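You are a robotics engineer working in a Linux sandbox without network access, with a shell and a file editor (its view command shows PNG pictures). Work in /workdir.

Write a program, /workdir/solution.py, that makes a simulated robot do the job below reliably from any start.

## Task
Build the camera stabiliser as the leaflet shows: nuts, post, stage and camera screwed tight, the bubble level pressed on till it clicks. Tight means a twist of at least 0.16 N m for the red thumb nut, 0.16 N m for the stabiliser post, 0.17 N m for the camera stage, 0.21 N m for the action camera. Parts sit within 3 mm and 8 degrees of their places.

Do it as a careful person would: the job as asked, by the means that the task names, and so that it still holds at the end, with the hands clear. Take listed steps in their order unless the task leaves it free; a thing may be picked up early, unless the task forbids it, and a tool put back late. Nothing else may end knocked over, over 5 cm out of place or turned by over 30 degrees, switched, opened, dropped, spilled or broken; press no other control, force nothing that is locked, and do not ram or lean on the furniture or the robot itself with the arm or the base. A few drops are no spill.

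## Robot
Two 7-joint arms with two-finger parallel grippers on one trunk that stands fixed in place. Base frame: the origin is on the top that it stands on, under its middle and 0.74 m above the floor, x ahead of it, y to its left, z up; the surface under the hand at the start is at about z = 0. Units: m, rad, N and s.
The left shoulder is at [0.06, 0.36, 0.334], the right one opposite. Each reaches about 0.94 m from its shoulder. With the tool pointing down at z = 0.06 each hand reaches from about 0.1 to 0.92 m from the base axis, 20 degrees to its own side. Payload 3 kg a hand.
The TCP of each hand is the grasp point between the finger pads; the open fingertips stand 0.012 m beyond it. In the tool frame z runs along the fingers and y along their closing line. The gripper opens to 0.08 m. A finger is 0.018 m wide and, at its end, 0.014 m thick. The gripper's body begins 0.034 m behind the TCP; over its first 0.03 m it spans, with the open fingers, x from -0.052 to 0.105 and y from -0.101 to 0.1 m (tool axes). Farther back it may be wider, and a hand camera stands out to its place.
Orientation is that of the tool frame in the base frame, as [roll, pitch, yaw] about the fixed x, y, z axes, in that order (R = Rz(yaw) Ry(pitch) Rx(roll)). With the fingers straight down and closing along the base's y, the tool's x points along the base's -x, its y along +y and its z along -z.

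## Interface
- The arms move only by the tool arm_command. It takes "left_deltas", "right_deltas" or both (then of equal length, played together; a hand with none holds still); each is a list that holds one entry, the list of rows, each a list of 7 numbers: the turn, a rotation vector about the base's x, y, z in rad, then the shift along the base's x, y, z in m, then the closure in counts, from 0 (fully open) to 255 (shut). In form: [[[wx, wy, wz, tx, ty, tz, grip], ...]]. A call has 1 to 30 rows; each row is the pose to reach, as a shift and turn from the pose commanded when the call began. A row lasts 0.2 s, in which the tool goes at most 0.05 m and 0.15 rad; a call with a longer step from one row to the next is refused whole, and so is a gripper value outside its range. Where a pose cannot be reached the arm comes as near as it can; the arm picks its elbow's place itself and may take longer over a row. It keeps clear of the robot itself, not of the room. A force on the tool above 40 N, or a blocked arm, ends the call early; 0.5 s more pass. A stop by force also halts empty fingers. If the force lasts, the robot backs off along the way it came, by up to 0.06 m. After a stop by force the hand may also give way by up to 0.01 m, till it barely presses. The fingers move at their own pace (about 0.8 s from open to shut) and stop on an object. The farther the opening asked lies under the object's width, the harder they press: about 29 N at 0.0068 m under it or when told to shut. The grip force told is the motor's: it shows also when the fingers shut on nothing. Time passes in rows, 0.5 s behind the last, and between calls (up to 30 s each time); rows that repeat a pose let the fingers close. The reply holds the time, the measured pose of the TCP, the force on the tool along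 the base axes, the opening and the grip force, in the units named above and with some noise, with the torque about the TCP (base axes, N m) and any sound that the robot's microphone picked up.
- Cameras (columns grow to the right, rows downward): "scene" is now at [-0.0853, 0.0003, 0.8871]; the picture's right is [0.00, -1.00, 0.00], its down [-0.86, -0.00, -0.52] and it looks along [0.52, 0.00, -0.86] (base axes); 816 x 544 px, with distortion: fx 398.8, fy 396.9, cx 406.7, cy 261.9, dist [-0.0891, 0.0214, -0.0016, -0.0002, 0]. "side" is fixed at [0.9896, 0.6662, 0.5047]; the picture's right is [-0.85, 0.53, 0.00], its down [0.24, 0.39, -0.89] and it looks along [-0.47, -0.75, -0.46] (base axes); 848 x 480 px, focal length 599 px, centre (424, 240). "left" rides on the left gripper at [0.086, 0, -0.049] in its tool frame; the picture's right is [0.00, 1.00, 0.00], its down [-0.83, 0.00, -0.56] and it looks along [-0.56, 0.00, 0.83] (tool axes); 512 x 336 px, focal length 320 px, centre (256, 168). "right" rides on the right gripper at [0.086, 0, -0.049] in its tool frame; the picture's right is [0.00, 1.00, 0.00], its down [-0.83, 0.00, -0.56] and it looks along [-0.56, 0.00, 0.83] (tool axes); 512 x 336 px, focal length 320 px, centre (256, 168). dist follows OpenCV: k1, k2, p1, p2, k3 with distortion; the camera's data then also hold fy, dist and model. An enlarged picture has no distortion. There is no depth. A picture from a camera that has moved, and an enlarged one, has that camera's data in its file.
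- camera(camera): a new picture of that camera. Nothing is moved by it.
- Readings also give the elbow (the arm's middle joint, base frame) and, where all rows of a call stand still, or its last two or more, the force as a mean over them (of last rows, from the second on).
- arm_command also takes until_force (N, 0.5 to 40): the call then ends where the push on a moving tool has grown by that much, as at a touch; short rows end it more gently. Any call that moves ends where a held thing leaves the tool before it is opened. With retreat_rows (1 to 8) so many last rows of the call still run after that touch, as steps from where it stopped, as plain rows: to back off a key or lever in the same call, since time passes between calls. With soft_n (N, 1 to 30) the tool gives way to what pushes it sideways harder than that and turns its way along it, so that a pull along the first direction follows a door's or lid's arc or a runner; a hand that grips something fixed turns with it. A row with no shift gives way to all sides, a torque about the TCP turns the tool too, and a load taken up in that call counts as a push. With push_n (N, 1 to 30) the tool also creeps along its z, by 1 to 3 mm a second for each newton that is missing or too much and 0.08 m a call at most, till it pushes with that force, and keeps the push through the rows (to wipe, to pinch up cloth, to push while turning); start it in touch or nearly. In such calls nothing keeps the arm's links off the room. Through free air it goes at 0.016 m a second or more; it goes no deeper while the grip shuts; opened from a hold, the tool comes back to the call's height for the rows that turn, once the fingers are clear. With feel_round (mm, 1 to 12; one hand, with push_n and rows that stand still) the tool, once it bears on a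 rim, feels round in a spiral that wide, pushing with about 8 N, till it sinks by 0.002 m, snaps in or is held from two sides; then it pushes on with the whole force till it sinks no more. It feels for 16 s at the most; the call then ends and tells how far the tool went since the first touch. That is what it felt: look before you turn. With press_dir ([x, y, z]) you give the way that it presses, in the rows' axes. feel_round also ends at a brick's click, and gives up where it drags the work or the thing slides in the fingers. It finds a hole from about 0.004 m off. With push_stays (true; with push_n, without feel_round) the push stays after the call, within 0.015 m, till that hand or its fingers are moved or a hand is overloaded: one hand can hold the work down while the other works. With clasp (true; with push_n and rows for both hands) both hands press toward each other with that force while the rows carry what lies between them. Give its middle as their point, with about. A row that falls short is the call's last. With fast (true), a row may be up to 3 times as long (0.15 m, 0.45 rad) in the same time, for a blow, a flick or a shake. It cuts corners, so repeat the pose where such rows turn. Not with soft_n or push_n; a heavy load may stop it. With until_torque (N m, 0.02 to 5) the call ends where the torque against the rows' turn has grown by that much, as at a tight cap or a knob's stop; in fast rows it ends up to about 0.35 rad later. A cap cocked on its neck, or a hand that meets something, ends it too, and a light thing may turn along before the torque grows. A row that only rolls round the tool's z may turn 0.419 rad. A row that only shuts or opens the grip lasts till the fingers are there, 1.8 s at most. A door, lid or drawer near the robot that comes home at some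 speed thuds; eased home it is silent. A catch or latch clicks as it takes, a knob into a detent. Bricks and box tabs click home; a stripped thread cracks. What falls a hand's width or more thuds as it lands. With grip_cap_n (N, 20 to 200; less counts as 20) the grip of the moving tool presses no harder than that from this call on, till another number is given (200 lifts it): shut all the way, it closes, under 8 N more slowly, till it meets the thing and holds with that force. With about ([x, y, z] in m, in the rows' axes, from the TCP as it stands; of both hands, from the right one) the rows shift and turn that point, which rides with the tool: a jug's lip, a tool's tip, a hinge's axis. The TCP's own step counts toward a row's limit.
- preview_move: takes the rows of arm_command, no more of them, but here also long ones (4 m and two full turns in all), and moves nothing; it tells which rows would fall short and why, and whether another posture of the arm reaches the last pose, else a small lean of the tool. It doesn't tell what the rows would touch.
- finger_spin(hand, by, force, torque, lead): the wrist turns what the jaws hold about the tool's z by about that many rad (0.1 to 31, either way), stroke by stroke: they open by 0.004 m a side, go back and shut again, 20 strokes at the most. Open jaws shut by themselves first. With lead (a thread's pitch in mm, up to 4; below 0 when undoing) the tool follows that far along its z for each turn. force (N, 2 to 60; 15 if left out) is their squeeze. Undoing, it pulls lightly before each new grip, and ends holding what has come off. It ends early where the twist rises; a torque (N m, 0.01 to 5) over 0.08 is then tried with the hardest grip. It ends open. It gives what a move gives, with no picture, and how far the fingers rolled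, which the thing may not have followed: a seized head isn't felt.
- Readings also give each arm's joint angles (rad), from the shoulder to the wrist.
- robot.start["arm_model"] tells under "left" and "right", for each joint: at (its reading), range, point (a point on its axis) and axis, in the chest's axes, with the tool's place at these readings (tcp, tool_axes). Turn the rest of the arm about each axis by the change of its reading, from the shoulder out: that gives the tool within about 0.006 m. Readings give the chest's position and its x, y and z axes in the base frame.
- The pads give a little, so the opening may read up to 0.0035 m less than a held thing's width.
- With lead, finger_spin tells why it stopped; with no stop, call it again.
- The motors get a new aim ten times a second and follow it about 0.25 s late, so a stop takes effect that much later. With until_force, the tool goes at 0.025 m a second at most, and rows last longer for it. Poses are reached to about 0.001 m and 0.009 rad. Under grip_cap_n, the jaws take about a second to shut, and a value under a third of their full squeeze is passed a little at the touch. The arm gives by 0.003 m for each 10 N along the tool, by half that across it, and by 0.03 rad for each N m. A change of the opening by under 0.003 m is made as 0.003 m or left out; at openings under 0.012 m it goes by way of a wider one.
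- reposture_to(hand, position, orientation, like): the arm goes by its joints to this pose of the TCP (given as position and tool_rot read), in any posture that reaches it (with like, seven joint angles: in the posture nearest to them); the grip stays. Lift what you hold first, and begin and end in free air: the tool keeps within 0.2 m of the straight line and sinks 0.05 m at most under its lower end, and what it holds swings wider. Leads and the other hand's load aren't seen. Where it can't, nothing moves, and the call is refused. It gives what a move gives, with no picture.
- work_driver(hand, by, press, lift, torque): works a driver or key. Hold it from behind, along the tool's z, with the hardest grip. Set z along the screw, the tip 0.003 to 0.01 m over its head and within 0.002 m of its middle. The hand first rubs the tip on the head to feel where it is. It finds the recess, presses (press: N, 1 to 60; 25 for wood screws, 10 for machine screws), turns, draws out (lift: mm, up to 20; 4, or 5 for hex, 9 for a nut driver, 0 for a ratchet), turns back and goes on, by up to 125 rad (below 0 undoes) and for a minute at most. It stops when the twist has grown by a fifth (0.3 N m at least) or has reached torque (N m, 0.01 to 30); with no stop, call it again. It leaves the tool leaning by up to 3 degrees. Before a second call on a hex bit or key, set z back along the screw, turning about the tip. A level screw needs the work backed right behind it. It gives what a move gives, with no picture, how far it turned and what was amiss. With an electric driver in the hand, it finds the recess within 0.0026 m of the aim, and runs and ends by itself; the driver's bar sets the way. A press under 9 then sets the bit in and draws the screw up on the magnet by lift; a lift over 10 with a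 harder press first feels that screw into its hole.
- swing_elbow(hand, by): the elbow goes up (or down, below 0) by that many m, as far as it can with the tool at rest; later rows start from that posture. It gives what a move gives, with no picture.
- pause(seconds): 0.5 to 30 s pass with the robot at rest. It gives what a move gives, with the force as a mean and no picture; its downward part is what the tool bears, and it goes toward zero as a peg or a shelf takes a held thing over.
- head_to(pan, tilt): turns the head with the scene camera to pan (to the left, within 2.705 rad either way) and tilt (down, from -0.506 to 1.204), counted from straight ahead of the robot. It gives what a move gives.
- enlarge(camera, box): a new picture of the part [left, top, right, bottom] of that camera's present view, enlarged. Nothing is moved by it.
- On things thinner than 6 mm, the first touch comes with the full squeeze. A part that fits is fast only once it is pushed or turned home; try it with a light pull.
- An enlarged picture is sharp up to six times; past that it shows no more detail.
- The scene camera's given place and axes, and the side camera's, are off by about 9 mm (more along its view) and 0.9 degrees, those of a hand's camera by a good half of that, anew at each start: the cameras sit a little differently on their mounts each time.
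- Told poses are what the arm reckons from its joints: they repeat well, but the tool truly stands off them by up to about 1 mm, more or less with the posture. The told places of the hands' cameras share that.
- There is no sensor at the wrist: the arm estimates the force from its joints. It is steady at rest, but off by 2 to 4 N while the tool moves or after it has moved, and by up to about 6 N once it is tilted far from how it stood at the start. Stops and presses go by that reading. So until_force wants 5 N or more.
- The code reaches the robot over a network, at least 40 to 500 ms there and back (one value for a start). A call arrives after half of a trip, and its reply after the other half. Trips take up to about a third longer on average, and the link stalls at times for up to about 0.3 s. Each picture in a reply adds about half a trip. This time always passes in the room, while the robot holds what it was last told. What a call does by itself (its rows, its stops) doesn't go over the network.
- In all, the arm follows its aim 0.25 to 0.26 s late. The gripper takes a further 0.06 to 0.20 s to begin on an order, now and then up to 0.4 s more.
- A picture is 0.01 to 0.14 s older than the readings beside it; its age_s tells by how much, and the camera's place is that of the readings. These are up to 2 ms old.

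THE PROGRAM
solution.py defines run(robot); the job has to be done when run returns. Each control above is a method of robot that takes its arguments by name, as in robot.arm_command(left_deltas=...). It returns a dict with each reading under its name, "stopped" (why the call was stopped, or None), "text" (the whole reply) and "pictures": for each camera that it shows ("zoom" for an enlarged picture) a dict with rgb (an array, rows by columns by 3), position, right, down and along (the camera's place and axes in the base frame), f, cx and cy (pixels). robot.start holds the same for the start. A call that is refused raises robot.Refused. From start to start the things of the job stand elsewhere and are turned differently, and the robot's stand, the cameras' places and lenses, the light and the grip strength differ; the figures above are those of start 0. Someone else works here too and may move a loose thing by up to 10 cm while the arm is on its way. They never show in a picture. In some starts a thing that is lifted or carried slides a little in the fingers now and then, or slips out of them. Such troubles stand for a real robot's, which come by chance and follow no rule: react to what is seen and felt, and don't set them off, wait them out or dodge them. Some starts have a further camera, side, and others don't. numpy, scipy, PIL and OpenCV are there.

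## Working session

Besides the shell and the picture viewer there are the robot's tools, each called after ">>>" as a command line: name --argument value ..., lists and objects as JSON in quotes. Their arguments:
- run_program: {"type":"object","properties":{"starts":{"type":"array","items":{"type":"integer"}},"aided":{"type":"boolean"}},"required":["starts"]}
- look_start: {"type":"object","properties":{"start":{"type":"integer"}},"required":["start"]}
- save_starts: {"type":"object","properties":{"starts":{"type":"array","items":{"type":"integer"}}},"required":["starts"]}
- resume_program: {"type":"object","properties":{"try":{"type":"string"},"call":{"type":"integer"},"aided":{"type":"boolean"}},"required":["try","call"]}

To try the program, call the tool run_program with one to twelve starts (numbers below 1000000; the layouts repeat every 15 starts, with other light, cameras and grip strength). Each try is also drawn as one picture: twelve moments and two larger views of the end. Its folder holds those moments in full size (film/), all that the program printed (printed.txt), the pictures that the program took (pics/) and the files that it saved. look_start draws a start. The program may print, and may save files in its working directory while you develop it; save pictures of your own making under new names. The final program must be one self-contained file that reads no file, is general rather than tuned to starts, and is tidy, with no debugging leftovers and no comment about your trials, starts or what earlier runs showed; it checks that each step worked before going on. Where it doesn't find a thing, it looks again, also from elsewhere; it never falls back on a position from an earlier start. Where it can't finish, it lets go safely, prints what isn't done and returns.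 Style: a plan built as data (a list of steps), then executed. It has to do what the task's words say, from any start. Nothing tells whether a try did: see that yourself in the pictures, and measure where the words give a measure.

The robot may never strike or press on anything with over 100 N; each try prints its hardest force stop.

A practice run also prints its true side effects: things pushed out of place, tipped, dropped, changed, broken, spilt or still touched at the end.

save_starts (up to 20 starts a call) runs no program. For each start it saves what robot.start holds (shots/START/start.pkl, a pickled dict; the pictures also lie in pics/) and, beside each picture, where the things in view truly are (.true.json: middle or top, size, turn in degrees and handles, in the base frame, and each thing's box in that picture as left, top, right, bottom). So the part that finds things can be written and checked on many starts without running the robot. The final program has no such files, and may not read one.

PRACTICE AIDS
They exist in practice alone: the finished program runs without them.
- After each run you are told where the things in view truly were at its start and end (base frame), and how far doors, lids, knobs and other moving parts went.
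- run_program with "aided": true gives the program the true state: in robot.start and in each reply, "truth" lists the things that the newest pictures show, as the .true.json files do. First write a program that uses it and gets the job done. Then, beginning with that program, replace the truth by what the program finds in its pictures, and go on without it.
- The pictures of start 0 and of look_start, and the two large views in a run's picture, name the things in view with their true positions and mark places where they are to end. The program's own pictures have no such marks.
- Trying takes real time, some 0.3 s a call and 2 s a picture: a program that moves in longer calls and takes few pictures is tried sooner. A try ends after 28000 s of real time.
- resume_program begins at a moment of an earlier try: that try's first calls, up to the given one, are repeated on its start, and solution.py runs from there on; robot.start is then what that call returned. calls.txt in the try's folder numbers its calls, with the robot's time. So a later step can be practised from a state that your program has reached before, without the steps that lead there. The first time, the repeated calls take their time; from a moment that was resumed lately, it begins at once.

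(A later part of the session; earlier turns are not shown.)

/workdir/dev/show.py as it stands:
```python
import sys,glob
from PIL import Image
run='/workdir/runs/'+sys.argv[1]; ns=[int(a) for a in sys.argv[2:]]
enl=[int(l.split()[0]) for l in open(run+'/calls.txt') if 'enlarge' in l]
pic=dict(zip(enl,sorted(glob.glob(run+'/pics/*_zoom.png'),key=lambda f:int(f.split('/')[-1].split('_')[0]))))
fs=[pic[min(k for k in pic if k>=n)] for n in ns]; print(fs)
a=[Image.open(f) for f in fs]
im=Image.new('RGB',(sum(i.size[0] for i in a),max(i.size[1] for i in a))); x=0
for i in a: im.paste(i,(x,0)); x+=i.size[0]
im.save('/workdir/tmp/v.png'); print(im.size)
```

```bash
cd /workdir; sed -n 278,610p src/f_job.py
```

```text
            bench.built, bench.loose = now

    # ---- taking and laying down

    def effort(self, arm, grasp):
        """What speaks against a grasp: its own cost, the wrist's way there, and earlier misses like it."""
        pose = grasp.pose
        misses = sum(norm(p.p - pose.p) < 0.02 and angle_between(p.axis, pose.axis) < 15 * DEG
                     and abs(p.R[:, 1] @ pose.R[:, 1]) > 0.9 for p in self.missed)
        return grasp.cost + 0.08 * arm.roll_to(pose) + 2 * misses

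    def way_to_grasp(self, arm, thing, grasp):
        """The course to just before a grasp, and the one that goes on till the part is lifted."""
        before = Course(arm, grasp.gap).but(load=None).travel(grasp.before)
        there = before.straight(grasp.pose, close_to=[thing])
        with self.bench.without(thing):
            return before, there.straight(grasp.pose.shifted(Z * BACK_OFF), HAIR, [thing]).but(load=grasp.load)

    def mounting_grasp(self, arm, thing, step, tries=24):
        """A grasp with which a part can be brought to its seat, and the course to it, if there is one."""
        for grasp in sorted(grasps(self.bench, thing, True), key=lambda g: self.effort(arm, g))[:tries]:
            course, lifted = self.way_to_grasp(arm, thing, grasp)
            with self.bench.without(thing):
                if lifted and self.way_to_seat(lifted, step):
                    return grasp, course
        return None

    def restaging_grasp(self, arm, thing, tries=200):
        """The grasp after which a part can be laid down best, the course to it and its cost, if there is one."""
        ranked, ways = [], {}
        for grasp in grasps(self.bench, thing, False):
            load = grasp.load
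            alike = tuple(np.r_[grasp.pose.R[2], load.pose.axis, 50 * load.centre, 10 * grasp.gap].round(2))
            if alike not in ways:
                ways[alike] = landings(load, grasp.pose.R, grasp.gap)
            if ways[alike]:
                ranked.append((ways[alike][0][0] + self.effort(arm, grasp), grasp))
        for cost, grasp in sorted(ranked, key=lambda r: r[0])[:tries]:
            course, lifted = self.way_to_grasp(arm, thing, grasp)
            if lifted:
                return grasp, course, cost
        return None

    def work_left(self, arm, thing):
        """What it would cost to get a part that lies so ready for mounting: nothing if it is."""
        with self.foreseen(thing):
            if self.mounting_grasp(arm, thing, next(s for s in self.to_do if s.kind is thing.kind), 6):
                return 0
            return 1 + (self.restaging_grasp(arm, thing, 10) or [99])[-1]

    def grip(self, arm, thing, grasp, course):
        """Goes to a part, takes a last look at it and closes the fingers on it."""
        arm.run(course)
        others = self.bench.apart_from(thing)
        view, seen = arm.snap(around(thing.centre, thing.kind.radius + 0.012)), copy(thing)
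        fit([seen], [view], (3, 2, 1), (1.5, 1.5, 0.2, 0, 0, 0 if thing.kind.round else 2), others)
        if view.in_sight(seen.hull, others).mean() > 0.5 and likeness([seen], [view], others) < FAINT:
            raise Missing(f"the {thing.kind.name} has moved")
        goal = seen.pose @ thing.pose.inverse() @ grasp.pose
        arm.go(goal.shifted(-goal.axis * (BACK_OFF - 0.01)))
        self.missed.append(goal)
        if all(arm.go(goal, step, until_force=TOUCH) and (goal.p - arm.pose.p) @ goal.axis > 2.5 * MM
               for step in (0.01 if self.bench.outside(seen.centre) < 0 else 0.003, 0.003)):
            raise Failed(f"the fingers met something on their way to the {thing.kind.name}")
        arm.set_gap(0)
        if arm.gap < PINCHED * grasp.width:
            raise Missing(f"the {thing.kind.name} is not between the fingers")
        if abs(arm.gap - grasp.width + 1.5 * MM) > 3.5 * MM:
            raise Failed(f"the fingers did not close well on the {thing.kind.name}")
        self.missed.pop()
        arm.load = seen.moved(arm.pose.inverse())
        arm.load.pose = arm.load.pose.shifted(Y * (grasp.load.pose.p - arm.load.pose.p))

    def lift(self, arm, thing):
        self.bench.loose.remove(thing)
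        if thing.kind is POST and thing.pose.tilt < DEG:
            self.bench.fixtures.append(Thing(PIN, thing.pose))
        arm.go(arm.aim.shifted(Z * 0.02), 0.007)
        if arm.go(arm.aim.shifted(Z * (BACK_OFF - 0.02)), 0.02):
            raise Failed(f"the {thing.kind.name} does not come up")

    def measure_load(self, arm, view):
        """Finds how the held part lies in the fingers now, for it may have slid, and returns it in the base frame."""
        found, held = [], arm.load.moved(view.tool)
        if arm.gap < PINCHED * min(grip.width for grip in held.kind.grips) * MM:  # caught by the pin on its top
            held.pose = held.pose.shifted(-Z * max(0.0, held.top - view.tool.p[2]))
        for slid in (0, 4 * MM, 8 * MM):
            part = held.moved(Pose(-Z * slid))
            spin = 0 if part.kind.round and part.pose.tilt < 0.2 else 4
            fit([part], [view], (5, 3, 2, 1.5, 1), (2, 2, 2, 4, 4, spin), about=view.tool.p)
            found.append((likeness([part], [view]) * (0.88 if slid else 1), part))
        score, part = max(found, key=lambda f: f[0])
        if view.in_sight(part.hull, []).mean() > 0.25:
            if score < FAINT:
                raise Failed(f"the {part.kind.name} does not lie in the fingers as it should")
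            arm.load = part.moved(view.tool.inverse())
        return arm.load.moved(view.tool)

    def let_go(self, arm):
        """Opens the fingers and backs off."""
        arm.load = None
        arm.set_gap(min(FULL_GAP, arm.gap + 0.012))
        arm.go(arm.aim.shifted(-arm.aim.axis * BACK_OFF), 0.02)

    def placings(self, arm):
        """Ways to put the held part on a free spot: the course there, the tool's pose and how it comes to lie."""
        bench, load, gap = self.bench, arm.load, min(FULL_GAP, arm.gap + 0.012)
        spots = free_spots(bench, load.kind, arm.shoulder)
        for (_, landing), spot in product(landings(load, arm.pose.R, gap)[:10], spots):
            poses, back = [upright(spot, yaw) @ landing for yaw in np.arange(0, 360, 30) * DEG], unit(arm.shoulder - spot)
            for pose in sorted(poses, key=lambda p: abs(lean_and_roll(arm.pose, p)[1]) + 2 * p.axis @ back):
                part, hand = load.moved(pose), Course(arm, gap)
                away = line(pose, pose.shifted(-pose.axis * BACK_OFF), 0.01)
                if not (hand.is_clear([pose, *away], 0.01, [part])
                        and bench.is_clear(np.insert(part.hull + Z * 3 * MM, 3, 0, axis=1), 0.012, [part])):
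                    continue
                course = hand.travel(pose.shifted(Z * 0.035))
                if course.straight(pose, close_to=[part]).straight(away[-1], close_to=[part]):
                    up = load.kind.ups[np.argmax(load.kind.ups @ part.pose.R[2])]
                    part.pose = part.pose.turned(swing(part.pose.R @ up, Z), part.centre)
                    yield course, pose, part.moved(Pose(-Z * bench.height_over_ground(part.kind, part.pose)))

    def lay_down(self, arm):
        """Puts the held part on the mat, as nearly ready for mounting as can be."""
        options = []
        for course, pose, part in islice(self.placings(arm), 16):
            options.append((self.work_left(arm, part), course, pose, part))
            if not options[-1][0]:
                break
        if not options:
            raise Failed(f"found no place to put the {arm.load.kind.name} down")
        _, course, pose, part = min(options, key=lambda option: option[0])
        arm.run(course)
        arm.go(pose, 0.01, until_force=TOUCH)
        self.bench.loose.append(part)
        self.let_go(arm)

    def restage(self, arm, thing):
        """Moves a part to where it is easier to take, and sets it upright. Tells whether it could."""
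        way = self.restaging_grasp(arm, thing)
        if way:
            self.grip(arm, thing, *way[:2])
            self.lift(arm, thing)
            self.measure_load(arm, arm.snap(arm.load.moved(arm.pose).hull))
            self.lay_down(arm)
        return bool(way)

    def move_away(self, thing):
        arm = self.eyes.take(self.eyes.nearest_arms(thing.centre + Y * 0.15)[0])
        self.eyes.examine(arm, thing)
        self.restage(arm, thing)

    def clear_round(self, place, reach, wanted):
        """Moves away the nearest loose part that rises over a place, other than the wanted one."""
        near = [t for t in self.bench.loose
                if t is not wanted and t.kind is not POST and t.top > place[2] and t.distance(place) < reach]
        if near:
            self.move_away(min(near, key=lambda t: t.distance(place)))

    def choose(self, kind):
        """The loose part of a kind that is surest to be one, searched for if need be. None if there is none."""
        for find in (self.eyes.survey, lambda: self.eyes.search(kind)):
            if not any(t.kind is kind for t in self.bench.loose):
                find()
        things = [t for t in self.bench.loose if t.kind is kind]
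        if not things:
            self.eyes.struck_off, self.eyes.dismissed, self.bench.loose = [], [], []
        return min(things, key=lambda t: (t.score < CLEAR) + norm(t.centre - self.bench.foot.centre), default=None)

    def fetch(self, thing, step):
        """Takes a part so that it can be mounted; it is restaged first where it lies badly."""
        for moves in range(5):
            if moves:
                self.clear_round(self.seat(step)(Z * 0.04), 0.07, thing)
            for arm in self.eyes.nearest_arms(thing.centre + Y * step.side * 0.15):
                try:
                    self.eyes.examine(self.eyes.take(arm), thing)
                except OutOfReach:
                    continue
                arm.unwind()
                way = self.mounting_grasp(arm, thing, step)
                if way:
                    self.grip(arm, thing, *way)
                    self.lift(arm, thing)
                    return arm
                if self.restage(arm, thing):
                    thing = self.bench.loose[-1]
                    break
            else:
                break
        self.clear_round(np.r_[thing.centre[:2], 0], thing.kind.radius + 0.05, thing)
        self.eyes.forget(thing)
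        raise Failed(f"found no way to take the {step.kind.name}")

    # ---- mounting

    def lowest(self, tool, tip):
        """A tool pose, raised so far that the palm stays over a pin's tip."""
        return raised(tool, tip[2] - PALM + 3 * MM) if norm((tool.p - tip)[:2]) < 0.02 else tool

    def way_to_seat(self, course, step):
        """The course, carried on till its load hangs over its pin."""
        seat, (carrier, tip) = self.seat(step), self.pin(step)
        tip = carrier.pose(tip)
        yaws = sorted(range(-180, 180, 15), key=abs) if step.heading is None else [step.heading]
        tools = [seat @ upright((0, 0, 0), yaw * DEG) @ course.load.pose.inverse() for yaw in yaws]
        if step.kind.round:
            tools.sort(key=lambda t: abs(lean_and_roll(course.pose, t)[1]) + abs(wrapped(t.yaw - np.pi)))
        elif tools[0].axis[2] > -0.9:
            tools.sort(key=lambda t: -t.axis @ (Y * -np.sign(course.arm.shoulder[1]) + 0.3 * X))
        for tool in tools:
            low = self.lowest(tool.shifted(Z * MM), tip)
            opened = course.but(gap=min(FULL_GAP, course.gap + 0.012 * (course.arm.load is not None)))
            away = line(low, low.shifted(-low.axis * BACK_OFF), 0.01)
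            if opened.is_clear([low, *away], CLOSE, self.bench.built):
                over = course.travel(tool.shifted(Z * (tip[2] - seat.p[2] + HOVER)))
                if over.straight(low, close_to=self.bench.built).straight(away[-1], close_to=self.bench.built):
                    return over
        return course.but(q=None)

    def free_roll(self, arm, sense):
        """How far the hand can roll where it is."""
        course = Course(arm)
        room = course.roll_room(sense)
        for angle in np.arange(0.2, room + 0.2, 0.2):
            if not course.is_clear([arm.pose.turned(Z * sense * angle).shifted(Z * 3 * MM)], CLOSE, self.bench.built):
                return angle - 0.2
        return room

    def line_up(self, arm, step):
        """Brings the held part over its pin by sight. Returns the pin's tip and the tool's pose at home."""
        for _ in range(3):
            carrier, tip = self.pin(step)
            part = arm.load.moved(arm.pose)
            view = arm.snap(np.vstack([part.hull, around(carrier.pose(tip), 0.04)]))
            part = self.measure_load(arm, view)
            if arm.pose.axis[2] < -0.7:
                self.eyes.follow_work(view, [part])
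                others, carrier = [part, *self.bench.apart_from(carrier, self.bench.mat)], copy(carrier)
                lean = 0.3 * (carrier.kind is POST)
                fit([carrier], [view], (2, 1.5, 1, 1), (1.5, 1.5, 0.1, lean, lean, 2), others, about=carrier.pose(tip))
            else:
                part = self.eyes.relate(part, arm.pose.p)
                arm.load = part.moved(arm.pose.inverse())
            tip = carrier.pose(tip)
            level = part.pose.turned(swing(part.pose.axis, Z))
            if step.heading is not None:
                level = upright(tip, self.seat(step).yaw + step.heading * DEG)
            over = Pose(np.r_[tip[:2], tip[2] + HOVER], level.R) @ arm.load.pose.inverse()
            if norm((part.pose.p - tip)[:2]) < 1.5 * MM and norm(turn_vector(level.R @ part.pose.R.T)) < 2 * DEG:
                break
            arm.go(over, 0.02)
        return tip, over.shifted(Z * (self.seat(step).p[2] - tip[2] - HOVER))

    def press(self, arm):
        """Pushes down firmly and eases off again."""
        arm.go(arm.aim.shifted(-Z * 0.018), 0.001, until_force=PRESS)
        arm.go(raised(arm.aim, arm.pose.p[2]))

    def thread_bites(self, arm, step, entered):
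        """Turns the held part a little under a light push: it has caught if it sinks in or stands a light pull.

        If it has not, it is turned back, so that the work cannot come up with it.
        """
        angle = min(0.9, self.free_roll(arm, -1))
        arm.roll(-angle, ROW_TURN, about=arm.pose(arm.load.pose.p), push_n=TOUCH)
        height, seated = arm.pose.p[2], arm.aim.shifted(Z * MM)
        bites = height < entered
        if not bites:
            arm.go(seated.shifted(Z * 5 * MM), 0.002)
            bites = -arm.force[2] - SPRING * (arm.pose.p[2] - height) > PULL
        arm.go(seated, 0.002)
        if bites:
            self.turned = angle
        else:
            back = min(angle + 0.3 * step.kind.round, self.free_roll(arm, 1))
            arm.roll(back, ROW_TURN, about=arm.pose(arm.load.pose.p))
        return bites

    def thread_on(self, arm, step):
        """Lowers the held part onto its pin, as far as it goes without turning."""
        for attempt in range(4):
            tip, home = self.line_up(arm, step)
            length = tip[2] - self.seat(step).p[2]
            arm.settle(home.shifted(Z * (length + 3 * MM)), arm.load.pose.p, 2 * TOUCH)
            arm.clicked, self.turned, entered = False, 0.0, home.p[2] + length - step.entry * MM

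            def slips_on(place):
                arm.go(Pose(np.r_[place.p[:2], self.lowest(home, tip).p[2]], place.R), 0.005, until_force=TOUCH)
                if step.push_fit and self.push_to_click(arm, step, home, False):
                    return True
                return arm.pose.p[2] < entered or step.turns and self.thread_bites(arm, step, entered)

            is_on = slips_on(home)
            if attempt and not is_on:
                arm.follow([arm.aim] * 3, push_n=TOUCH, feel_round=3 + attempt, press_dir=[0, 0, -1])
                is_on = slips_on(arm.aim)
            if is_on:
                return home.shifted((arm.pose.p - home.p) * (1, 1, 0))
            arm.go(raised(arm.aim, home.p[2] + length + HOVER), 0.01)
        raise Failed(f"the {step.kind.name} does not go onto its pin")

    def sight(self, arm, step, part):
        """Measures a part on its pin, from a second side if need be. Tells whether it is there."""
        kind, view = step.kind, None
        reach = kind.radius if kind.round else 1.5 * kind.radius
        for _ in range(2):
            points = around(part.pose(Z * kind.height / 2), reach + 0.04)
            view = self.eyes.look(arm, points, 0.14 + 1.5 * reach, part, view)
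            seen = self.find_on_pin(view, step, part)
            if seen.score > PLAUSIBLE:
                part.pose, part.score = seen.pose, seen.score
                return True
        return False

    def find_on_pin(self, view, step, part):
        bench, kind = self.bench, step.kind
        with bench.without(part):
            self.eyes.follow_work(view, [part], twisted=bool(step.turns))
            seat, (carrier, tip) = self.seat(step), self.pin(step)
            others, guesses = bench.apart_from(bench.mat), []
        highest = carrier.pose(tip)[2] - seat.p[2] if part is self.pending else MM
        for height, yaw in product(np.arange(0, highest, 3 * MM), range(0, 360, 360 if kind.round else 10)):
            pose = seat @ upright(Z * height, yaw * DEG) @ kind.hanging
            guesses.append(Thing(kind, pose))
            slide(view, guesses[-1], others, 1.5 * MM)
            guesses[-1].pose = pose
        guesses = sorted(guesses, key=lambda g: -g.score)[:4]
        for guess in guesses:
            fit([guess], [view], (4, 3, 2, 1.5, 1), (0.2, 0.2, 3, 0, 0, 0 if kind.round else 8), others, about=seat.p)
            guess.score = likeness([guess], [view], others) * (guess.pose.p[2] > seat.p[2] - 5 * MM)
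        return max(guesses, key=lambda g: g.score)
```

```bash
cd /workdir; python dev/show.py 033_start1506 572 625 626 627 629; cat dev/off.py; ls runs/033_start1506 | head -30
```

```text
['/workdir/runs/033_start1506/pics/623_zoom.png', '/workdir/runs/033_start1506/pics/678_zoom.png', '/workdir/runs/033_start1506/pics/679_zoom.png', '/workdir/runs/033_start1506/pics/680_zoom.png', '/workdir/runs/033_start1506/pics/682_zoom.png']
(3472, 542)
exec(open('/workdir/dev/load.py').read())
KINDS={k.name:k for k in (*PARTS,FOOT,PEG,PIN,MAT,LEAFLET)}
class Fake:
    class Refused(Exception): pass
def ik(arm,q,pose,n=30):
    q=np.array(q,float)
    for p in line(arm.chain.forward(q)[0],pose,.02,.05):
        for _ in range(3):
            tool,points,axes=arm.chain.forward(q); J=np.vstack([np.cross(axes,tool.p-points).T,axes.T])
            Ji=J.T@np.linalg.inv(J@J.T+1e-6*np.eye(6)); q=q+Ji@np.r_[p.p-tool.p,turn_vector(p.R@tool.R.T)]+(np.eye(7)-Ji@J)@(-.01*q*[1,0,1,0,1,0,0])*(_==0)
    return q
def at_berth(a):
    a.q=ik(a,REST_POSTURE,a.berth); a.pose=a.aim=a.berth; a.gap=.08
def load(f):
    st=eval(open(f).read()); r=Fake(); r.start=st['start']
    for p in r.start['pictures'].values(): p['rgb']=np.zeros(p['rgb'],'u1')
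    job=Job(r,PLAN); b=job.bench; T=lambda ts:[Thing(KINDS[n],Pose(p,R),s) for n,p,R,s in ts]
    b.mat,=T(st['mat']); b.fixtures,b.built,b.loose=T(st['fixtures']),T(st['built']),T(st['loose']); job.to_do=job.to_do[-st['left']:]
    for a in job.arms: at_berth(a)
    return job
calls.txt
film
film.png
pics
printed.txt
solution.py
```

View /workdir/tmp/v.png

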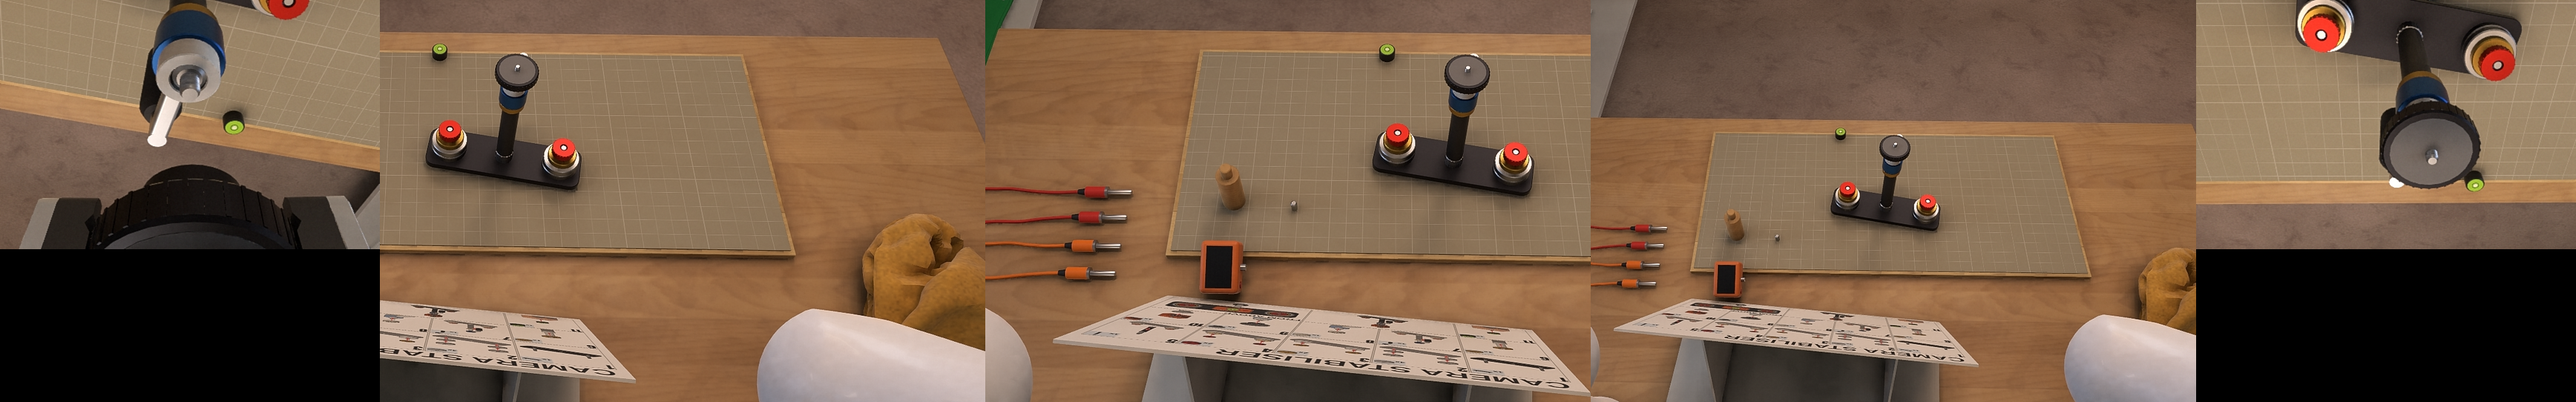

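```bash
cd /workdir; cat src/c_vision.py; cat dev/load.py; cat dev/show.py; ls dev
```

```text
# ---------------------------------------------------------------------------- vision

ANY = (-1e3, -999, 999, 1e3)
COLOURS = {  # hue, saturation and value, each rising, level and falling, with the mat as reference
    "dark": (ANY, ANY, (-1, 0, 0.28, 0.40)),
    "steel": (ANY, (-1, 0, 0.14, 0.24), (0.18, 0.28, 9, 10)),
    "sheen": ((160, 180, 240, 260), (-1, 0, 0.30, 0.40), (0.55, 0.75, 9, 10)),
    "brass": ((36, 40, 85, 95), (0.26, 0.40, 9, 10), (0.12, 0.22, 9, 10)),
    "dull brass": ((30, 34, 85, 95), (0.62, 0.72, 9, 10), (0.12, 0.22, 9, 10)),
    "glint": ((50, 60, 100, 125), (0.12, 0.19, 9, 10), (0.70, 0.85, 9, 10)),
    "red": ((-25, -15, 11, 17), (0.40, 0.55, 9, 10), (0.08, 0.15, 9, 10)),
    "orange": ((9, 15, 27, 33), (0.48, 0.60, 9, 10), (0.10, 0.18, 9, 10)),
    "green": ((62, 72, 125, 140), (0.35, 0.50, 9, 10), (0.12, 0.25, 9, 10)),
    "blue": ((180, 195, 240, 255), (0.35, 0.50, 9, 10), (0.06, 0.12, 9, 10)),
    "wood": ((24, 30, 42, 47), (0.30, 0.40, 0.65, 0.78), (0.12, 0.22, 9, 10)),
    "paper": (ANY, (-1, 0, 0.16, 0.24), (0.50, 0.65, 9, 10)),
    "mat": ((38, 44, 62, 75), (0.10, 0.17, 0.29, 0.36), (0.25, 0.40, 0.8, 1.0)),
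}
MAT_COLOUR = np.array([0.57, 0.55, 0.44])
DIRECTIONS = 8
FAINT, PLAUSIBLE, CLEAR, SURE = 0.11, 0.18, 0.38, 0.48  # scores of likeness
HAIR, CLOSE, WIDE = 1.2 * MM, 4 * MM, 18 * MM  # margins to obstacles


def grid(xs, ys, z):
    return np.array(list(product(np.arange(*xs), np.arange(*ys), [z])))


def camera_pose(picture):
    axes = np.column_stack([picture["right"], picture["down"], picture["along"]])
    return Pose(picture["position"], Rotation.from_matrix(axes).as_matrix())


class View:
    """A picture, with its camera's pose corrected by the mount's error."""

    def __init__(self, picture, mount, mat_colour):
        self.told = camera_pose(picture)
        self.pose, self.mat_colour = self.told @ mount, mat_colour
        self.in_the_way = []
        self.f, self.centre = picture["f"], np.array([picture["cx"], picture["cy"]]) - 0.5
        self.rgb = cv2.GaussianBlur(picture["rgb"].astype("f4"), (0, 0), 0.9)
        self.tones = np.sqrt(self.rgb * 255 + 400)
        self.size = np.array(self.rgb.shape[1::-1])

    @property
    def eye(self):
        return self.pose.p

    def project(self, points, pose=None):
        Q = (pose or self.pose).local(points)
        return self.centre + self.f * Q[..., :2] / np.maximum(Q[..., 2:], 1e-3)

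    def shows(self, pixels, margin=3):
        return ((pixels > margin) & (pixels < self.size - 1 - margin)).all(-1)

    def scale(self, point):
        """Metres to a pixel."""
        return norm(point - self.eye) / self.f

    def on_plane(self, pixels, z):
        rays = np.insert((pixels - self.centre) / self.f, 2, 1, axis=-1) @ self.pose.R.T
        return self.eye + rays * (z - self.eye[2]) / rays[..., 2:]

    def colour_at(self, points):
        pixels = self.project(points)
        u, v = pixels[self.shows(pixels)].round().astype(int).T
        return np.median(self.rgb[v, u], axis=0)

    def middle_of(self, colour, points):
        """The pixel in the middle of those points that have a colour."""
        pixels = self.project(points)
        pixels = pixels[self.shows(pixels)]
        u, v = pixels.round().astype(int).T
        return np.average(pixels, axis=0, weights=self.colour_map(colour)[v, u] + 1e-3)

    @cached_property
    def colour_maps(self):
        hsv = cv2.cvtColor(self.rgb * (MAT_COLOUR / self.mat_colour).astype("f4"), cv2.COLOR_RGB2HSV)
        channels = (hsv[..., 0] + 60) % 360 - 60, hsv[..., 1], hsv[..., 2]
        maps = {name: np.prod([np.minimum((c - a) / (b - a), (e - c) / (e - d)).clip(0, 1)
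                               for c, (a, b, d, e) in zip(channels, ranges)], axis=0)
                for name, ranges in COLOURS.items()}
        maps["steel"] = np.maximum(maps["steel"], maps["sheen"])
        maps["brass"] = np.max([maps["brass"], maps["dull brass"], maps["glint"]], axis=0)
        return np.array(list(maps.values()))

    def colour_map(self, colour):
        return self.colour_maps[list(COLOURS).index(colour)]

    def only(self, colour):
        """This view with nothing in it but the patches of one colour."""
        view = copy(self)
        view.tones = cv2.merge([cv2.GaussianBlur(self.colour_map(colour), (0, 0), 1.5) * 60 + 1000] * 3)
        return view

    @cached_property
    def edge_maps(self):
        """For each direction of an edge, how clearly one runs near each pixel."""
        gx, gy = (cv2.Sobel(self.tones, cv2.CV_32F, *d, scale=1 / 8) for d in ((1, 0), (0, 1)))
        xx, xy, yy = (gx * gx).sum(2), (gx * gy).sum(2), (gy * gy).sum(2)
        energy = xx + yy + 1e-6
        strength = energy / (energy + 30)
        maps = []
        for angle in np.arange(DIRECTIONS) * np.pi / DIRECTIONS:
            c, s = float(np.cos(angle)), float(np.sin(angle))
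            aligned = (s * s * xx - 2 * s * c * xy + c * c * yy) / energy
            maps.append(cv2.GaussianBlur(strength * aligned ** 4, (0, 0), 1.0))
        return np.array(maps)

    def tangents(self, points, directions):
        pixels = self.project(points)
        return pixels, unit(self.project(points + 1e-4 * directions) - pixels)

    def edges_near(self, points, directions, reach):
        """The picture's edges across from the model's: their pixels, normals and weights."""
        pixels, along = self.tangents(points, directions)
        across = along[:, ::-1] * (1, -1)
        span = max(2.0, reach / self.scale(points.mean(0)))
        offsets = np.arange(-np.ceil(span) - 2, np.ceil(span) + 3)
        grid = (pixels[:, None, None] + offsets[:, None, None] * across[:, None, None]
                + np.array([[-1.5], [0], [1.5]]) * along[:, None, None])
        profile = cv2.remap(self.tones, grid.reshape(len(points), -1, 2).astype("f4"), None, cv2.INTER_LINEAR,
                            borderMode=cv2.BORDER_REPLICATE).reshape(len(points), -1, 3, 3).mean(2)
        slope = norm(profile[:, 2:] - profile[:, :-2]) / 2
        before, here, after, offsets = slope[:, :-2], slope[:, 1:-1], slope[:, 2:], offsets[2:-2]
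        peaks = (here >= after) & (here > before)
        best = np.arange(len(points)), np.argmax(peaks * np.sqrt(here) * np.exp(-0.7 * (offsets / span) ** 2), 1)
        light = profile[best[0][:, None], best[1][:, None] + np.arange(5)] ** 4  # a lens blurs light, not tones
        a, b, c = np.log(1 + norm(light[:, 2:] - light[:, :-2])).T
        shift = offsets[best[1]] + np.clip((a - c) / 2 / np.minimum(a - 2 * b + c, -1e-6), -1.2, 1.2)
        return pixels + shift[:, None] * across, across, np.clip((here[best] - 1) / 5, 0, 1) * peaks.any(1)

    def apart_from(self, things):
        """A map that is 0 where these things cover the picture, and 1 elsewhere."""
        free = np.ones(self.size[::-1], "u1")
        for thing in things:
            for solid in thing.kind.solids:
                pixels = self.project(thing.pose(solid.skin(solid.radius / 4)[0]))
                if self.shows(pixels).any():
                    cv2.fillConvexPoly(free, cv2.convexHull(pixels.clip(-9999, 9999).astype("i4")), 0)
        return free

    def in_sight(self, points, others):
        return self.shows(self.project(points)) & ~hidden(points, self.eye, [*others, *self.in_the_way])


def spacing(kind):
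    return max(1.5 * MM, kind.radius / 40)


def fit(things, views, reaches, give, others=(), mount=False, about=None):
    """Moves the things as one, so that their edges meet those in the pictures.

    `reaches` are the search widths in mm, pass by pass. `give` is how far the present pose may
    be off: along x, y, z in mm and round them in degrees, about the middle or a given point. With
    `mount`, the error of the camera's mount is found as well, given to the views and returned.
    """
    give = np.r_[give, [10, 10, 10, 1, 1, 1] * mount] * np.tile(np.repeat([MM, DEG], 3), 1 + mount)
    middle = np.mean([t.centre for t in things], axis=0) if about is None else about
    error, moved = views[0].told.inverse() @ views[0].pose, np.zeros(len(give))
    for reach in reaches:
        found = []
        for view, thing in product(views, things):
            points, tangents = thing.outline(view.eye, spacing(thing.kind))
            seen = view.in_sight(points, [t for t in (*things, *others) if t is not thing])
            if seen.any():
                found.append((view, points[seen], *view.edges_near(points[seen], tangents[seen], reach * MM)))
        if not found:
            break

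        def changes(x):
            x = x * give
            motion = Pose().turned(x[3:6], middle).shifted(x[:3])
            return motion, error @ Pose(x[6:9], turn(x[9:])) if mount else None

        def misses(x):
            motion, fixed = changes(x)
            return np.concatenate([((view.project(motion(points), fixed and view.told @ fixed) - pixels) * across)
                                   .sum(1) * view.scale(middle) / MM for view, points, pixels, across, _ in found])

        x = np.zeros(len(give))
        miss, trust = misses(x), np.concatenate([f[-1] for f in found])
        J = np.column_stack([(misses(1e-3 * e) - miss) / 1e-3 for e in np.eye(len(x))])
        for share in (0.6, 0.6, 0.3, 0.3, 0.3):
            weights = trust / (1 + ((miss + J @ x) / (share * reach)) ** 2) / reach
            x = -np.linalg.solve(J.T @ (J * weights[:, None]) + np.eye(len(x)), J.T @ (weights * miss) + moved)
        motion, fixed = changes(x)
        middle, moved = motion(middle), moved + x
        for thing in things:
            thing.pose = motion @ thing.pose
        if mount:
            error = fixed
            for view in views:
                view.pose = view.told @ error
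    return error


def likeness(things, views, others=(), enough=np.inf):
    """From 0 to 1: how well the things' edges and colours agree with the pictures.

    It is lowered if most of their outline is out of sight, unless `enough` points of it show.
    """
    edges, colours, total = [], [], 0
    for view, thing in product(views, things):
        hiding = [t for t in (*things, *others) if t is not thing]
        points, tangents = thing.outline(view.eye, spacing(thing.kind))
        seen = view.in_sight(points, hiding)
        total += len(points)
        if seen.any():
            slack = max(0.4 * MM, 0.9 * view.scale(thing.centre), thing.kind.radius / 150)
            pixels, _, trust = view.edges_near(points[seen], tangents[seen], 1.5 * slack)
            miss = norm(pixels - view.project(points[seen])) * view.scale(thing.centre)
            edges.extend(trust * np.exp(-(miss / slack) ** 2))
            points, colour = thing.face(view.eye)
            seen = view.in_sight(points, hiding)
            u, v = view.project(points[seen]).round().astype(int).T
            colours.extend(view.colour_maps[colour[seen], v, u])
    if not edges or not colours:
        return 0.0
    return np.mean(edges) * (0.2 + 0.8 * np.mean(colours)) * min(1, len(edges) / min(total / 1.5, enough))


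def marks(thing, views, others):
    """From 0 to 1: how well the colours agree, with each of the thing's solids counting alike."""
    shares = []
    for solid in thing.kind.solids:
        skin, normals = solid.skin(max(solid.radius / 4, MM))
        found = []
        for view in views:
            facing = (normals * unit(thing.pose.local(view.eye) - skin)).sum(1) > 0.3
            points = thing.pose(skin[facing] - normals[facing] * 0.05 * MM)
            u, v = view.project(points[view.in_sight(points, [thing, *others])]).round().astype(int).T
            found.extend(view.colour_map(solid.colour)[v, u])
        if len(found) > 8:
            shares.append(np.mean(found))
    return np.mean(shares or [0])


def slide(view, thing, others, window):
    """Shifts the thing to where the picture looks most like it, and scores it there."""
    points, tangents = thing.outline(view.eye, max(2.5 * MM, thing.kind.radius / 25))
    seen = ~hidden(points, view.eye, others)
    pixels, along = view.tangents(points[seen], tangents[seen])
    direction = np.round(np.arctan2(along[:, 1], along[:, 0]) / np.pi * DIRECTIONS).astype(int) % DIRECTIONS
    skin, colour = thing.face(view.eye)
    shown = ~hidden(skin, view.eye, others)
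    if min(seen.mean(), shown.mean()) < 0.3:
        return
    span = int(window / view.scale(thing.centre))
    shifts = np.array(list(product(np.arange(-span, span + 1, 1 if span < 12 else 2), repeat=2)))

    def mean(maps, layer, at):
        u, v = (np.clip(at[:, k, None].round().astype(int) + shifts[:, k], 0, view.size[k] - 1) for k in (0, 1))
        return maps[layer[:, None], v, u].mean(0)

    scores = (mean(view.edge_maps, direction, pixels)
              * (0.1 + mean(view.colour_maps, colour[shown], view.project(skin[shown]))))
    target = view.on_plane(view.project(thing.centre) + shifts[scores.argmax()], thing.centre[2])
    thing.pose, thing.score = thing.pose.shifted(target - thing.centre), scores.max()


def blobs(view, kind, region, known):
    """Pixels where the picture has a new patch of the kind's colour and size, the clearest first."""
    solid = kind.solids[0]
    size = np.sort(solid.half)[1] / view.scale(view.on_plane(view.size / 2, 0))
    shrink = max(1.0, size / 6)
    colours = {solid.colour, "steel" if kind is STAGE else "green" if kind is LEVEL else solid.colour}

    def blurred(image, by):
        image = cv2.resize(image, None, fx=1 / shrink, fy=1 / shrink, interpolation=cv2.INTER_AREA)
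        return cv2.GaussianBlur(image, (0, 0), by * size / shrink)

    ground = cv2.medianBlur(view.tones.clip(0, 255).astype("u1"), 2 * min(int(3 * size), 100) + 1)
    stands_out = (norm(view.tones - ground) / 20).clip(0.2, 1)
    match = np.max([view.colour_map(c) for c in colours], axis=0) * stands_out
    match *= view.apart_from(thing for thing in known if thing.kind in PARTS)
    enclosed = np.sort([blurred(edges, 1.0) for edges in view.edge_maps], axis=0)[:5].mean(0)
    match = (blurred(match, 0.7) - blurred(match, 1.8)) * enclosed / (enclosed + 0.02)
    v, u = np.nonzero((match == cv2.dilate(match, np.ones((5, 5)))) & (match > 0.02))
    pixels = ((np.c_[u, v] + 0.5) * shrink - 0.5)[np.argsort(-match[v, u])]
    return pixels[region(view.on_plane(pixels, MAT_HEIGHT + min(kind.height / 2, 0.03)))]


def nearest_to_rays(eyes, points):
    across = [np.eye(3) - np.outer(d, d) for d in unit(np.array(points) - eyes)]
    return np.linalg.solve(sum(across) + 1e-3 * np.eye(3), sum(A @ p for A, p in zip(across, points)) + 1e-3 * points[0])


def ramp(inward):
    """From 0 at an edge to 1 a little way inside it."""
    return np.clip(inward / CLOSE, 0, 1)


class Bench:
    """What is known to stand on the bench."""

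    def __init__(self):
        self.clear()

    def clear(self):
        self.mat, self.fixtures, self.built, self.loose = None, [], [], []

    @property
    def things(self):
        return [t for t in (self.mat, *self.fixtures, *self.built, *self.loose) if t]

    def outside(self, points):
        """How far points lie beyond the mat's edge, seen from above."""
        return (np.abs(self.mat.pose.local(points)[..., :2]) - MAT.solids[1].half[:2]).max(-1)

    def in_area(self, points):
        """Whether points lie on or near the mat, and not behind the leaflet."""
        inside = self.outside(points) < 0.175
        for leaflet in self.fixtures[:1]:
            local = leaflet.pose.local(points)
            inside &= (local[..., 1] < 0.01) | (np.abs(local[..., 0]) > LEAFLET.solids[0].half[0])
        return inside

    @property
    def foot(self):
        return self.built[0]

    def move_work(self, pose):
        """Puts the foot there, with all that is built on it."""
        foot = self.foot.pose
        motion = Pose().turned(Z * (pose.yaw - foot.yaw), foot.p).shifted(pose.p - foot.p)
        for thing in self.built:
            thing.pose = motion @ thing.pose

    @contextmanager
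    def without(self, thing):
        things = self.loose if thing in self.loose else self.built
        index = things.index(thing)
        things.remove(thing)
        try:
            yield
        finally:
            things.insert(index, thing)

    def apart_from(self, *things):
        return [t for t in self.things if t not in things]

    def is_clear(self, spheres, margin, close_to=()):
        """Whether spheres keep a margin; near some things, and then the ground, a hair is enough."""
        centres, radii = spheres[:, :3], spheres[:, 3]
        if (centres[:, 2] - radii).min() < (HAIR if close_to else margin):
            return False
        things, grown = self.things, radii[:, None] + margin
        middles = np.array([thing.centre for thing in things])
        apart = norm(middles - middles.clip((centres - grown).min(0), (centres + grown).max(0)))
        for thing in (thing for thing, distance in zip(things, apart) if distance < thing.kind.radius):
            needed = radii + (HAIR if close_to and thing in (self.mat, *close_to) else margin)
            near = (norm(centres - thing.centre) < thing.kind.radius + needed) & (centres[:, 2] < thing.top + needed)
            if near.any() and (thing.distance(centres[near]) < needed[near]).any():
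                return False
        return True

    def intrusion(self, spheres):
        """How far spheres reach into the clutter that may lie to the left and right of the mat."""
        beyond = np.abs(self.mat.pose.local(spheres[:, :3])[:, 0]) - MAT.solids[1].half[0] - 0.05
        return max(0.0, (np.minimum(beyond, 0.1 - spheres[:, 2]) + spheres[:, 3]).max())

    def height_over_ground(self, kind, pose):
        """How far a thing is over the table, the mat or, being a part, the foot's plate."""
        points, plate = pose(kind.hull), FOOT.solids[0]
        ground = MAT_HEIGHT * (ramp(-self.outside(points)) if self.mat else kind is not MAT)
        if self.built and kind in PARTS:
            on_plate = ramp(-plate.distance(self.foot.pose.local(points) * (1, 1, 0) + plate.pose.p))
            ground = ground + (plate.pose.p[2] + plate.half[2]) * on_plate
        return (points[:, 2] - ground).min()

    def rest(self, view, kind, pose):
        """The pose, moved along the line of sight till the thing lies on the ground."""
        for _ in range(3):
            sight = view.eye - pose(kind.centre)
            pose = pose.shifted(-sight / sight[2] * self.height_over_ground(kind, pose))
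        return pose

    def slopes(self, kind, place, others):
        """The level directions in which a part at a place may slope down from something that it leans on."""
        ways, leans = np.array([turn(Z * a * DEG) @ X for a in range(0, 360, 30)]), False
        for height in (0.5 * MAT_HEIGHT, 1.5 * MAT_HEIGHT):
            ends = np.r_[place[:2], height] + np.array([-ways, ways]) * (kind.radius + CLOSE)
            behind, ahead = np.any([np.zeros(ends.shape[:2]), *(t.distance(ends) < CLOSE for t in others)], axis=0)
            leans |= behind & ~ahead
        return ways[leans]

    def attitudes(self, kind, place, others):
        """The orientations in which a kind can lie at a place; upright comes first."""
        if kind in (MAT, LEAFLET):
            return [turn(Z * (90 + a) * DEG) for a in range(-15, 16, 3)]
        found, step = [], 7.5 if kind is HANDLE else 22.5 if kind.round and kind.radius < 0.05 else 15
        for up in kind.rests:
            yaws = [0] if kind.round and abs(up[2]) == 1 else np.arange(0, 180 if kind.reversible else 360, step)
            found += [turn(Z * yaw * DEG) @ turn(swing(up, Z)) for yaw in yaws]
        if kind.round and kind not in (POST, PEG):
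            for way, up in product(self.slopes(kind, place, others), [up for up in kind.rests if abs(up[2]) == 1]):
                found += [turn(np.cross(Z, way) * a * DEG) @ turn(swing(up, Z)) for a in (14, 26, 38, 50, 64)]
        return found

    def candidates(self, view, kind, pixel, others, only_upright=False):
        """The likeliest ways for a kind to lie at a pixel, fitted and scored."""
        anchor = kind.solids[0]
        place = view.on_plane(pixel, MAT_HEIGHT + anchor.pose.p[2])
        window = np.clip(anchor.half.max() - 0.4 * np.median(anchor.half), 0.009, 0.07)
        found = []
        for R in self.attitudes(kind, place, others)[:1 if only_upright else None]:
            found.append(Thing(kind, self.rest(view, kind, Pose(place - R @ anchor.pose.p, R))))
            slide(view, found[-1], others, window)
        found = sorted(found, key=lambda t: -t.score)[:8 if kind in (HANDLE, CAMERA) else 4]
        for thing in found:
            standing = thing.pose.tilt < DEG
            lean = 0 if standing and (kind.round or kind.radius > 0.1) else 6
            coarse = max(1, kind.radius / 0.06)
            if window > 0.03:
                slide(view, thing, others, window / 2)
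            for reaches in ((4 * coarse, 3 * coarse), (2 * coarse, 1.5)):
                thing.pose = self.rest(view, kind, thing.pose)
                fit([thing], [view], reaches, (10, 10, 0, lean, lean, 10), others)
            thing.score = likeness([thing], [view], others) * (1 if standing else 0.92)
        return sorted(found, key=lambda t: -t.score)

    def resolve(self, thing, views):
        """The best way for a thing to lie, by several views of it. Its small marks tell its ends apart."""
        kind, others, anchor = thing.kind, self.apart_from(thing), thing.kind.solids[0].pose.p

        def refined(guess):
            fit([guess], views, (5, 3, 2, 1.5, 1), (4, 4, 4, 8, 8, 8), others)
            guess.score = likeness([guess], views, others)
            return guess

        def merit(guess):
            sunk = min(0.0, self.height_over_ground(kind, guess.pose) + 2 * MM)
            return guess.score * np.exp(sunk / (10 * MM)) * (0.5 + marks(guess, views, others))

        guesses = [self.candidates(view, kind, view.project(thing.pose(anchor)), others) for view in views]
        crossing = nearest_to_rays([v.eye for v in views], [g[0].centre for g in guesses])
        guesses = [g.moved(Pose(crossing - g.centre)) for found in guesses for g in found[:3]] + [copy(thing)]
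        best = max(map(refined, guesses), key=merit)
        for _ in range(2):
            flipped = [Thing(kind, best.pose.turned(axis * np.pi, best.pose(anchor))) for axis in best.pose.R.T]
            before, best = best, max([best, *map(refined, flipped)], key=merit)
            if best is before or kind.round:
                break
        return best

    def recognise(self, views, wanted, region, known, expected=()):
        """Finds up to the wanted number of each kind, apart from the known things."""
        found = []
        for big, (only_upright, needed) in product((True, False), ((True, CLEAR), (False, PLAUSIBLE))):
            others, guesses = [*known, *found], []
            lacking = {k: n - sum(t.kind is k for t in found) for k, n in wanted.items()
                       if (k.radius > 0.035) == big and (k.round or not only_upright)}
            for view, kind in product(views, lacking):
                hints = [view.project(t.pose(kind.solids[0].pose.p)) for t in expected if t.kind is kind]
                pixels = np.vstack([*hints, blobs(view, kind, region, others)])
                covering = [t for t in others if t.kind is not FOOT or only_upright]
                pixels = pixels[~hidden(view.on_plane(pixels, 0.015), view.eye, covering + view.in_the_way)]
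                for pixel in pixels[:lacking[kind] + (16 if only_upright else 5 if big else 10)] if lacking[kind] else ():
                    if big and any(t.kind is kind and t.score > SURE for t, _ in guesses):
                        break
                    guesses.append((self.candidates(view, kind, pixel, others, only_upright)[0], view))
            accepted = []
            for guess, view in sorted(guesses, key=lambda g: -g[0].score):
                points = guess.pose(guess.kind.hull)
                taken = hidden(points + 0.2 * (points - view.eye), view.eye, accepted).mean() > 0.6
                clash = any((t.distance(points) < -2 * MM).mean() > 0.04 or norm(t.centre - guess.centre) < 0.01
                            for t in (*others, *accepted) if t.kind is not MAT)
                if guess.score > needed and lacking[guess.kind] and region(guess.centre) and not (taken or clash):
                    accepted.append(guess)
                    lacking[guess.kind] -= 1
            found += accepted
        return found


import glob,os,pickle,sys,time
os.environ['OMP_NUM_THREADS']=os.environ['OPENBLAS_NUM_THREADS']='1'
exec(compile(''.join(open(f).read() for f in sorted(glob.glob('/workdir/src/[a-z]_*.py'))),'/workdir/tmp/all.py','exec'))
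open('/workdir/tmp/all.py','w').write(''.join(open(f).read() for f in sorted(glob.glob('/workdir/src/[a-z]_*.py'))))
np.set_printoptions(precision=3,suppress=True,linewidth=200); cv2.setNumThreads(1)
def draw(view,things,scale=1,label=True,others=()):
    im=cv2.resize(view.rgb[...,::-1].clip(0,255).astype('u1'),None,fx=scale,fy=scale,interpolation=cv2.INTER_CUBIC)
    for t in things:
        P,T=t.outline(view.eye,max(2.5*view.scale(t.centre)/scale,.5*MM)); P=P[view.in_sight(P,[o for o in (*things,*others) if o is not t])]
        for u in (view.project(P)+.5)*scale-.5: cv2.circle(im,(int(round(u[0])),int(round(u[1]))),0,(255,0,255),-1)
        u=view.project(t.centre)*scale
        if label and abs(u).max()<1e4: cv2.putText(im,'%s %.2f'%(t.kind.name[:5],t.score),(int(u[0])+15,int(u[1])-12),0,.4,(255,255,0),1)
    return im
def tile(ims,cols):
    ims=list(ims); h=max(i.shape[0] for i in ims); w=max(i.shape[1] for i in ims)
    ims=[np.pad(i,((0,h-i.shape[0]),(0,w-i.shape[1]),(0,0))) for i in ims]
    while len(ims)%cols: ims.append(np.zeros_like(ims[0]))
    return np.vstack([np.hstack(ims[i:i+cols]) for i in range(0,len(ims),cols)])
import json
def pics(run):
    out=[]
    for f in sorted(glob.glob(run+'/pics/*.json'),key=lambda f:int(os.path.basename(f).split('_')[0])):
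        d=json.load(open(f))
        if 'position' in d: d['file']=f[:-5]+'.png'; out.append(d)
    return out
def view_of(d,mount=Pose(),col=MAT_COLOUR*255):
    return View({**d,'rgb':cv2.imread(d['file'])[...,::-1]},mount,np.array(col))
import sys,glob
from PIL import Image
run='/workdir/runs/'+sys.argv[1]; ns=[int(a) for a in sys.argv[2:]]
enl=[int(l.split()[0]) for l in open(run+'/calls.txt') if 'enlarge' in l]
pic=dict(zip(enl,sorted(glob.glob(run+'/pics/*_zoom.png'),key=lambda f:int(f.split('/')[-1].split('_')[0]))))
fs=[pic[min(k for k in pic if k>=n)] for n in ns]; print(fs)
a=[Image.open(f) for f in fs]
im=Image.new('RGB',(sum(i.size[0] for i in a),max(i.size[1] for i in a))); x=0
for i in a: im.paste(i,(x,0)); x+=i.size[0]
im.save('/workdir/tmp/v.png'); print(im.size)
bias.py
build.py
cal1.py
cal2.py
d1.py
dims.py
dry.py
e1.py
e2.py
e3.py
e4.py
e5.py
e6.py
e7.py
e8.py
ed.py
fl.py
geo.py
ik1.py
layouts.py
lib0.py
load.py
meas.py
mont.py
o1.py
o2.py
o3.py
off.py
q1.py
rect.py
rests.py
s1.py
s2.py
s3.py
show.py
survey.py
t1.py
views.py
why.py
wrap.py
x1.py
x2.py
x_near.py
x_top.py
```

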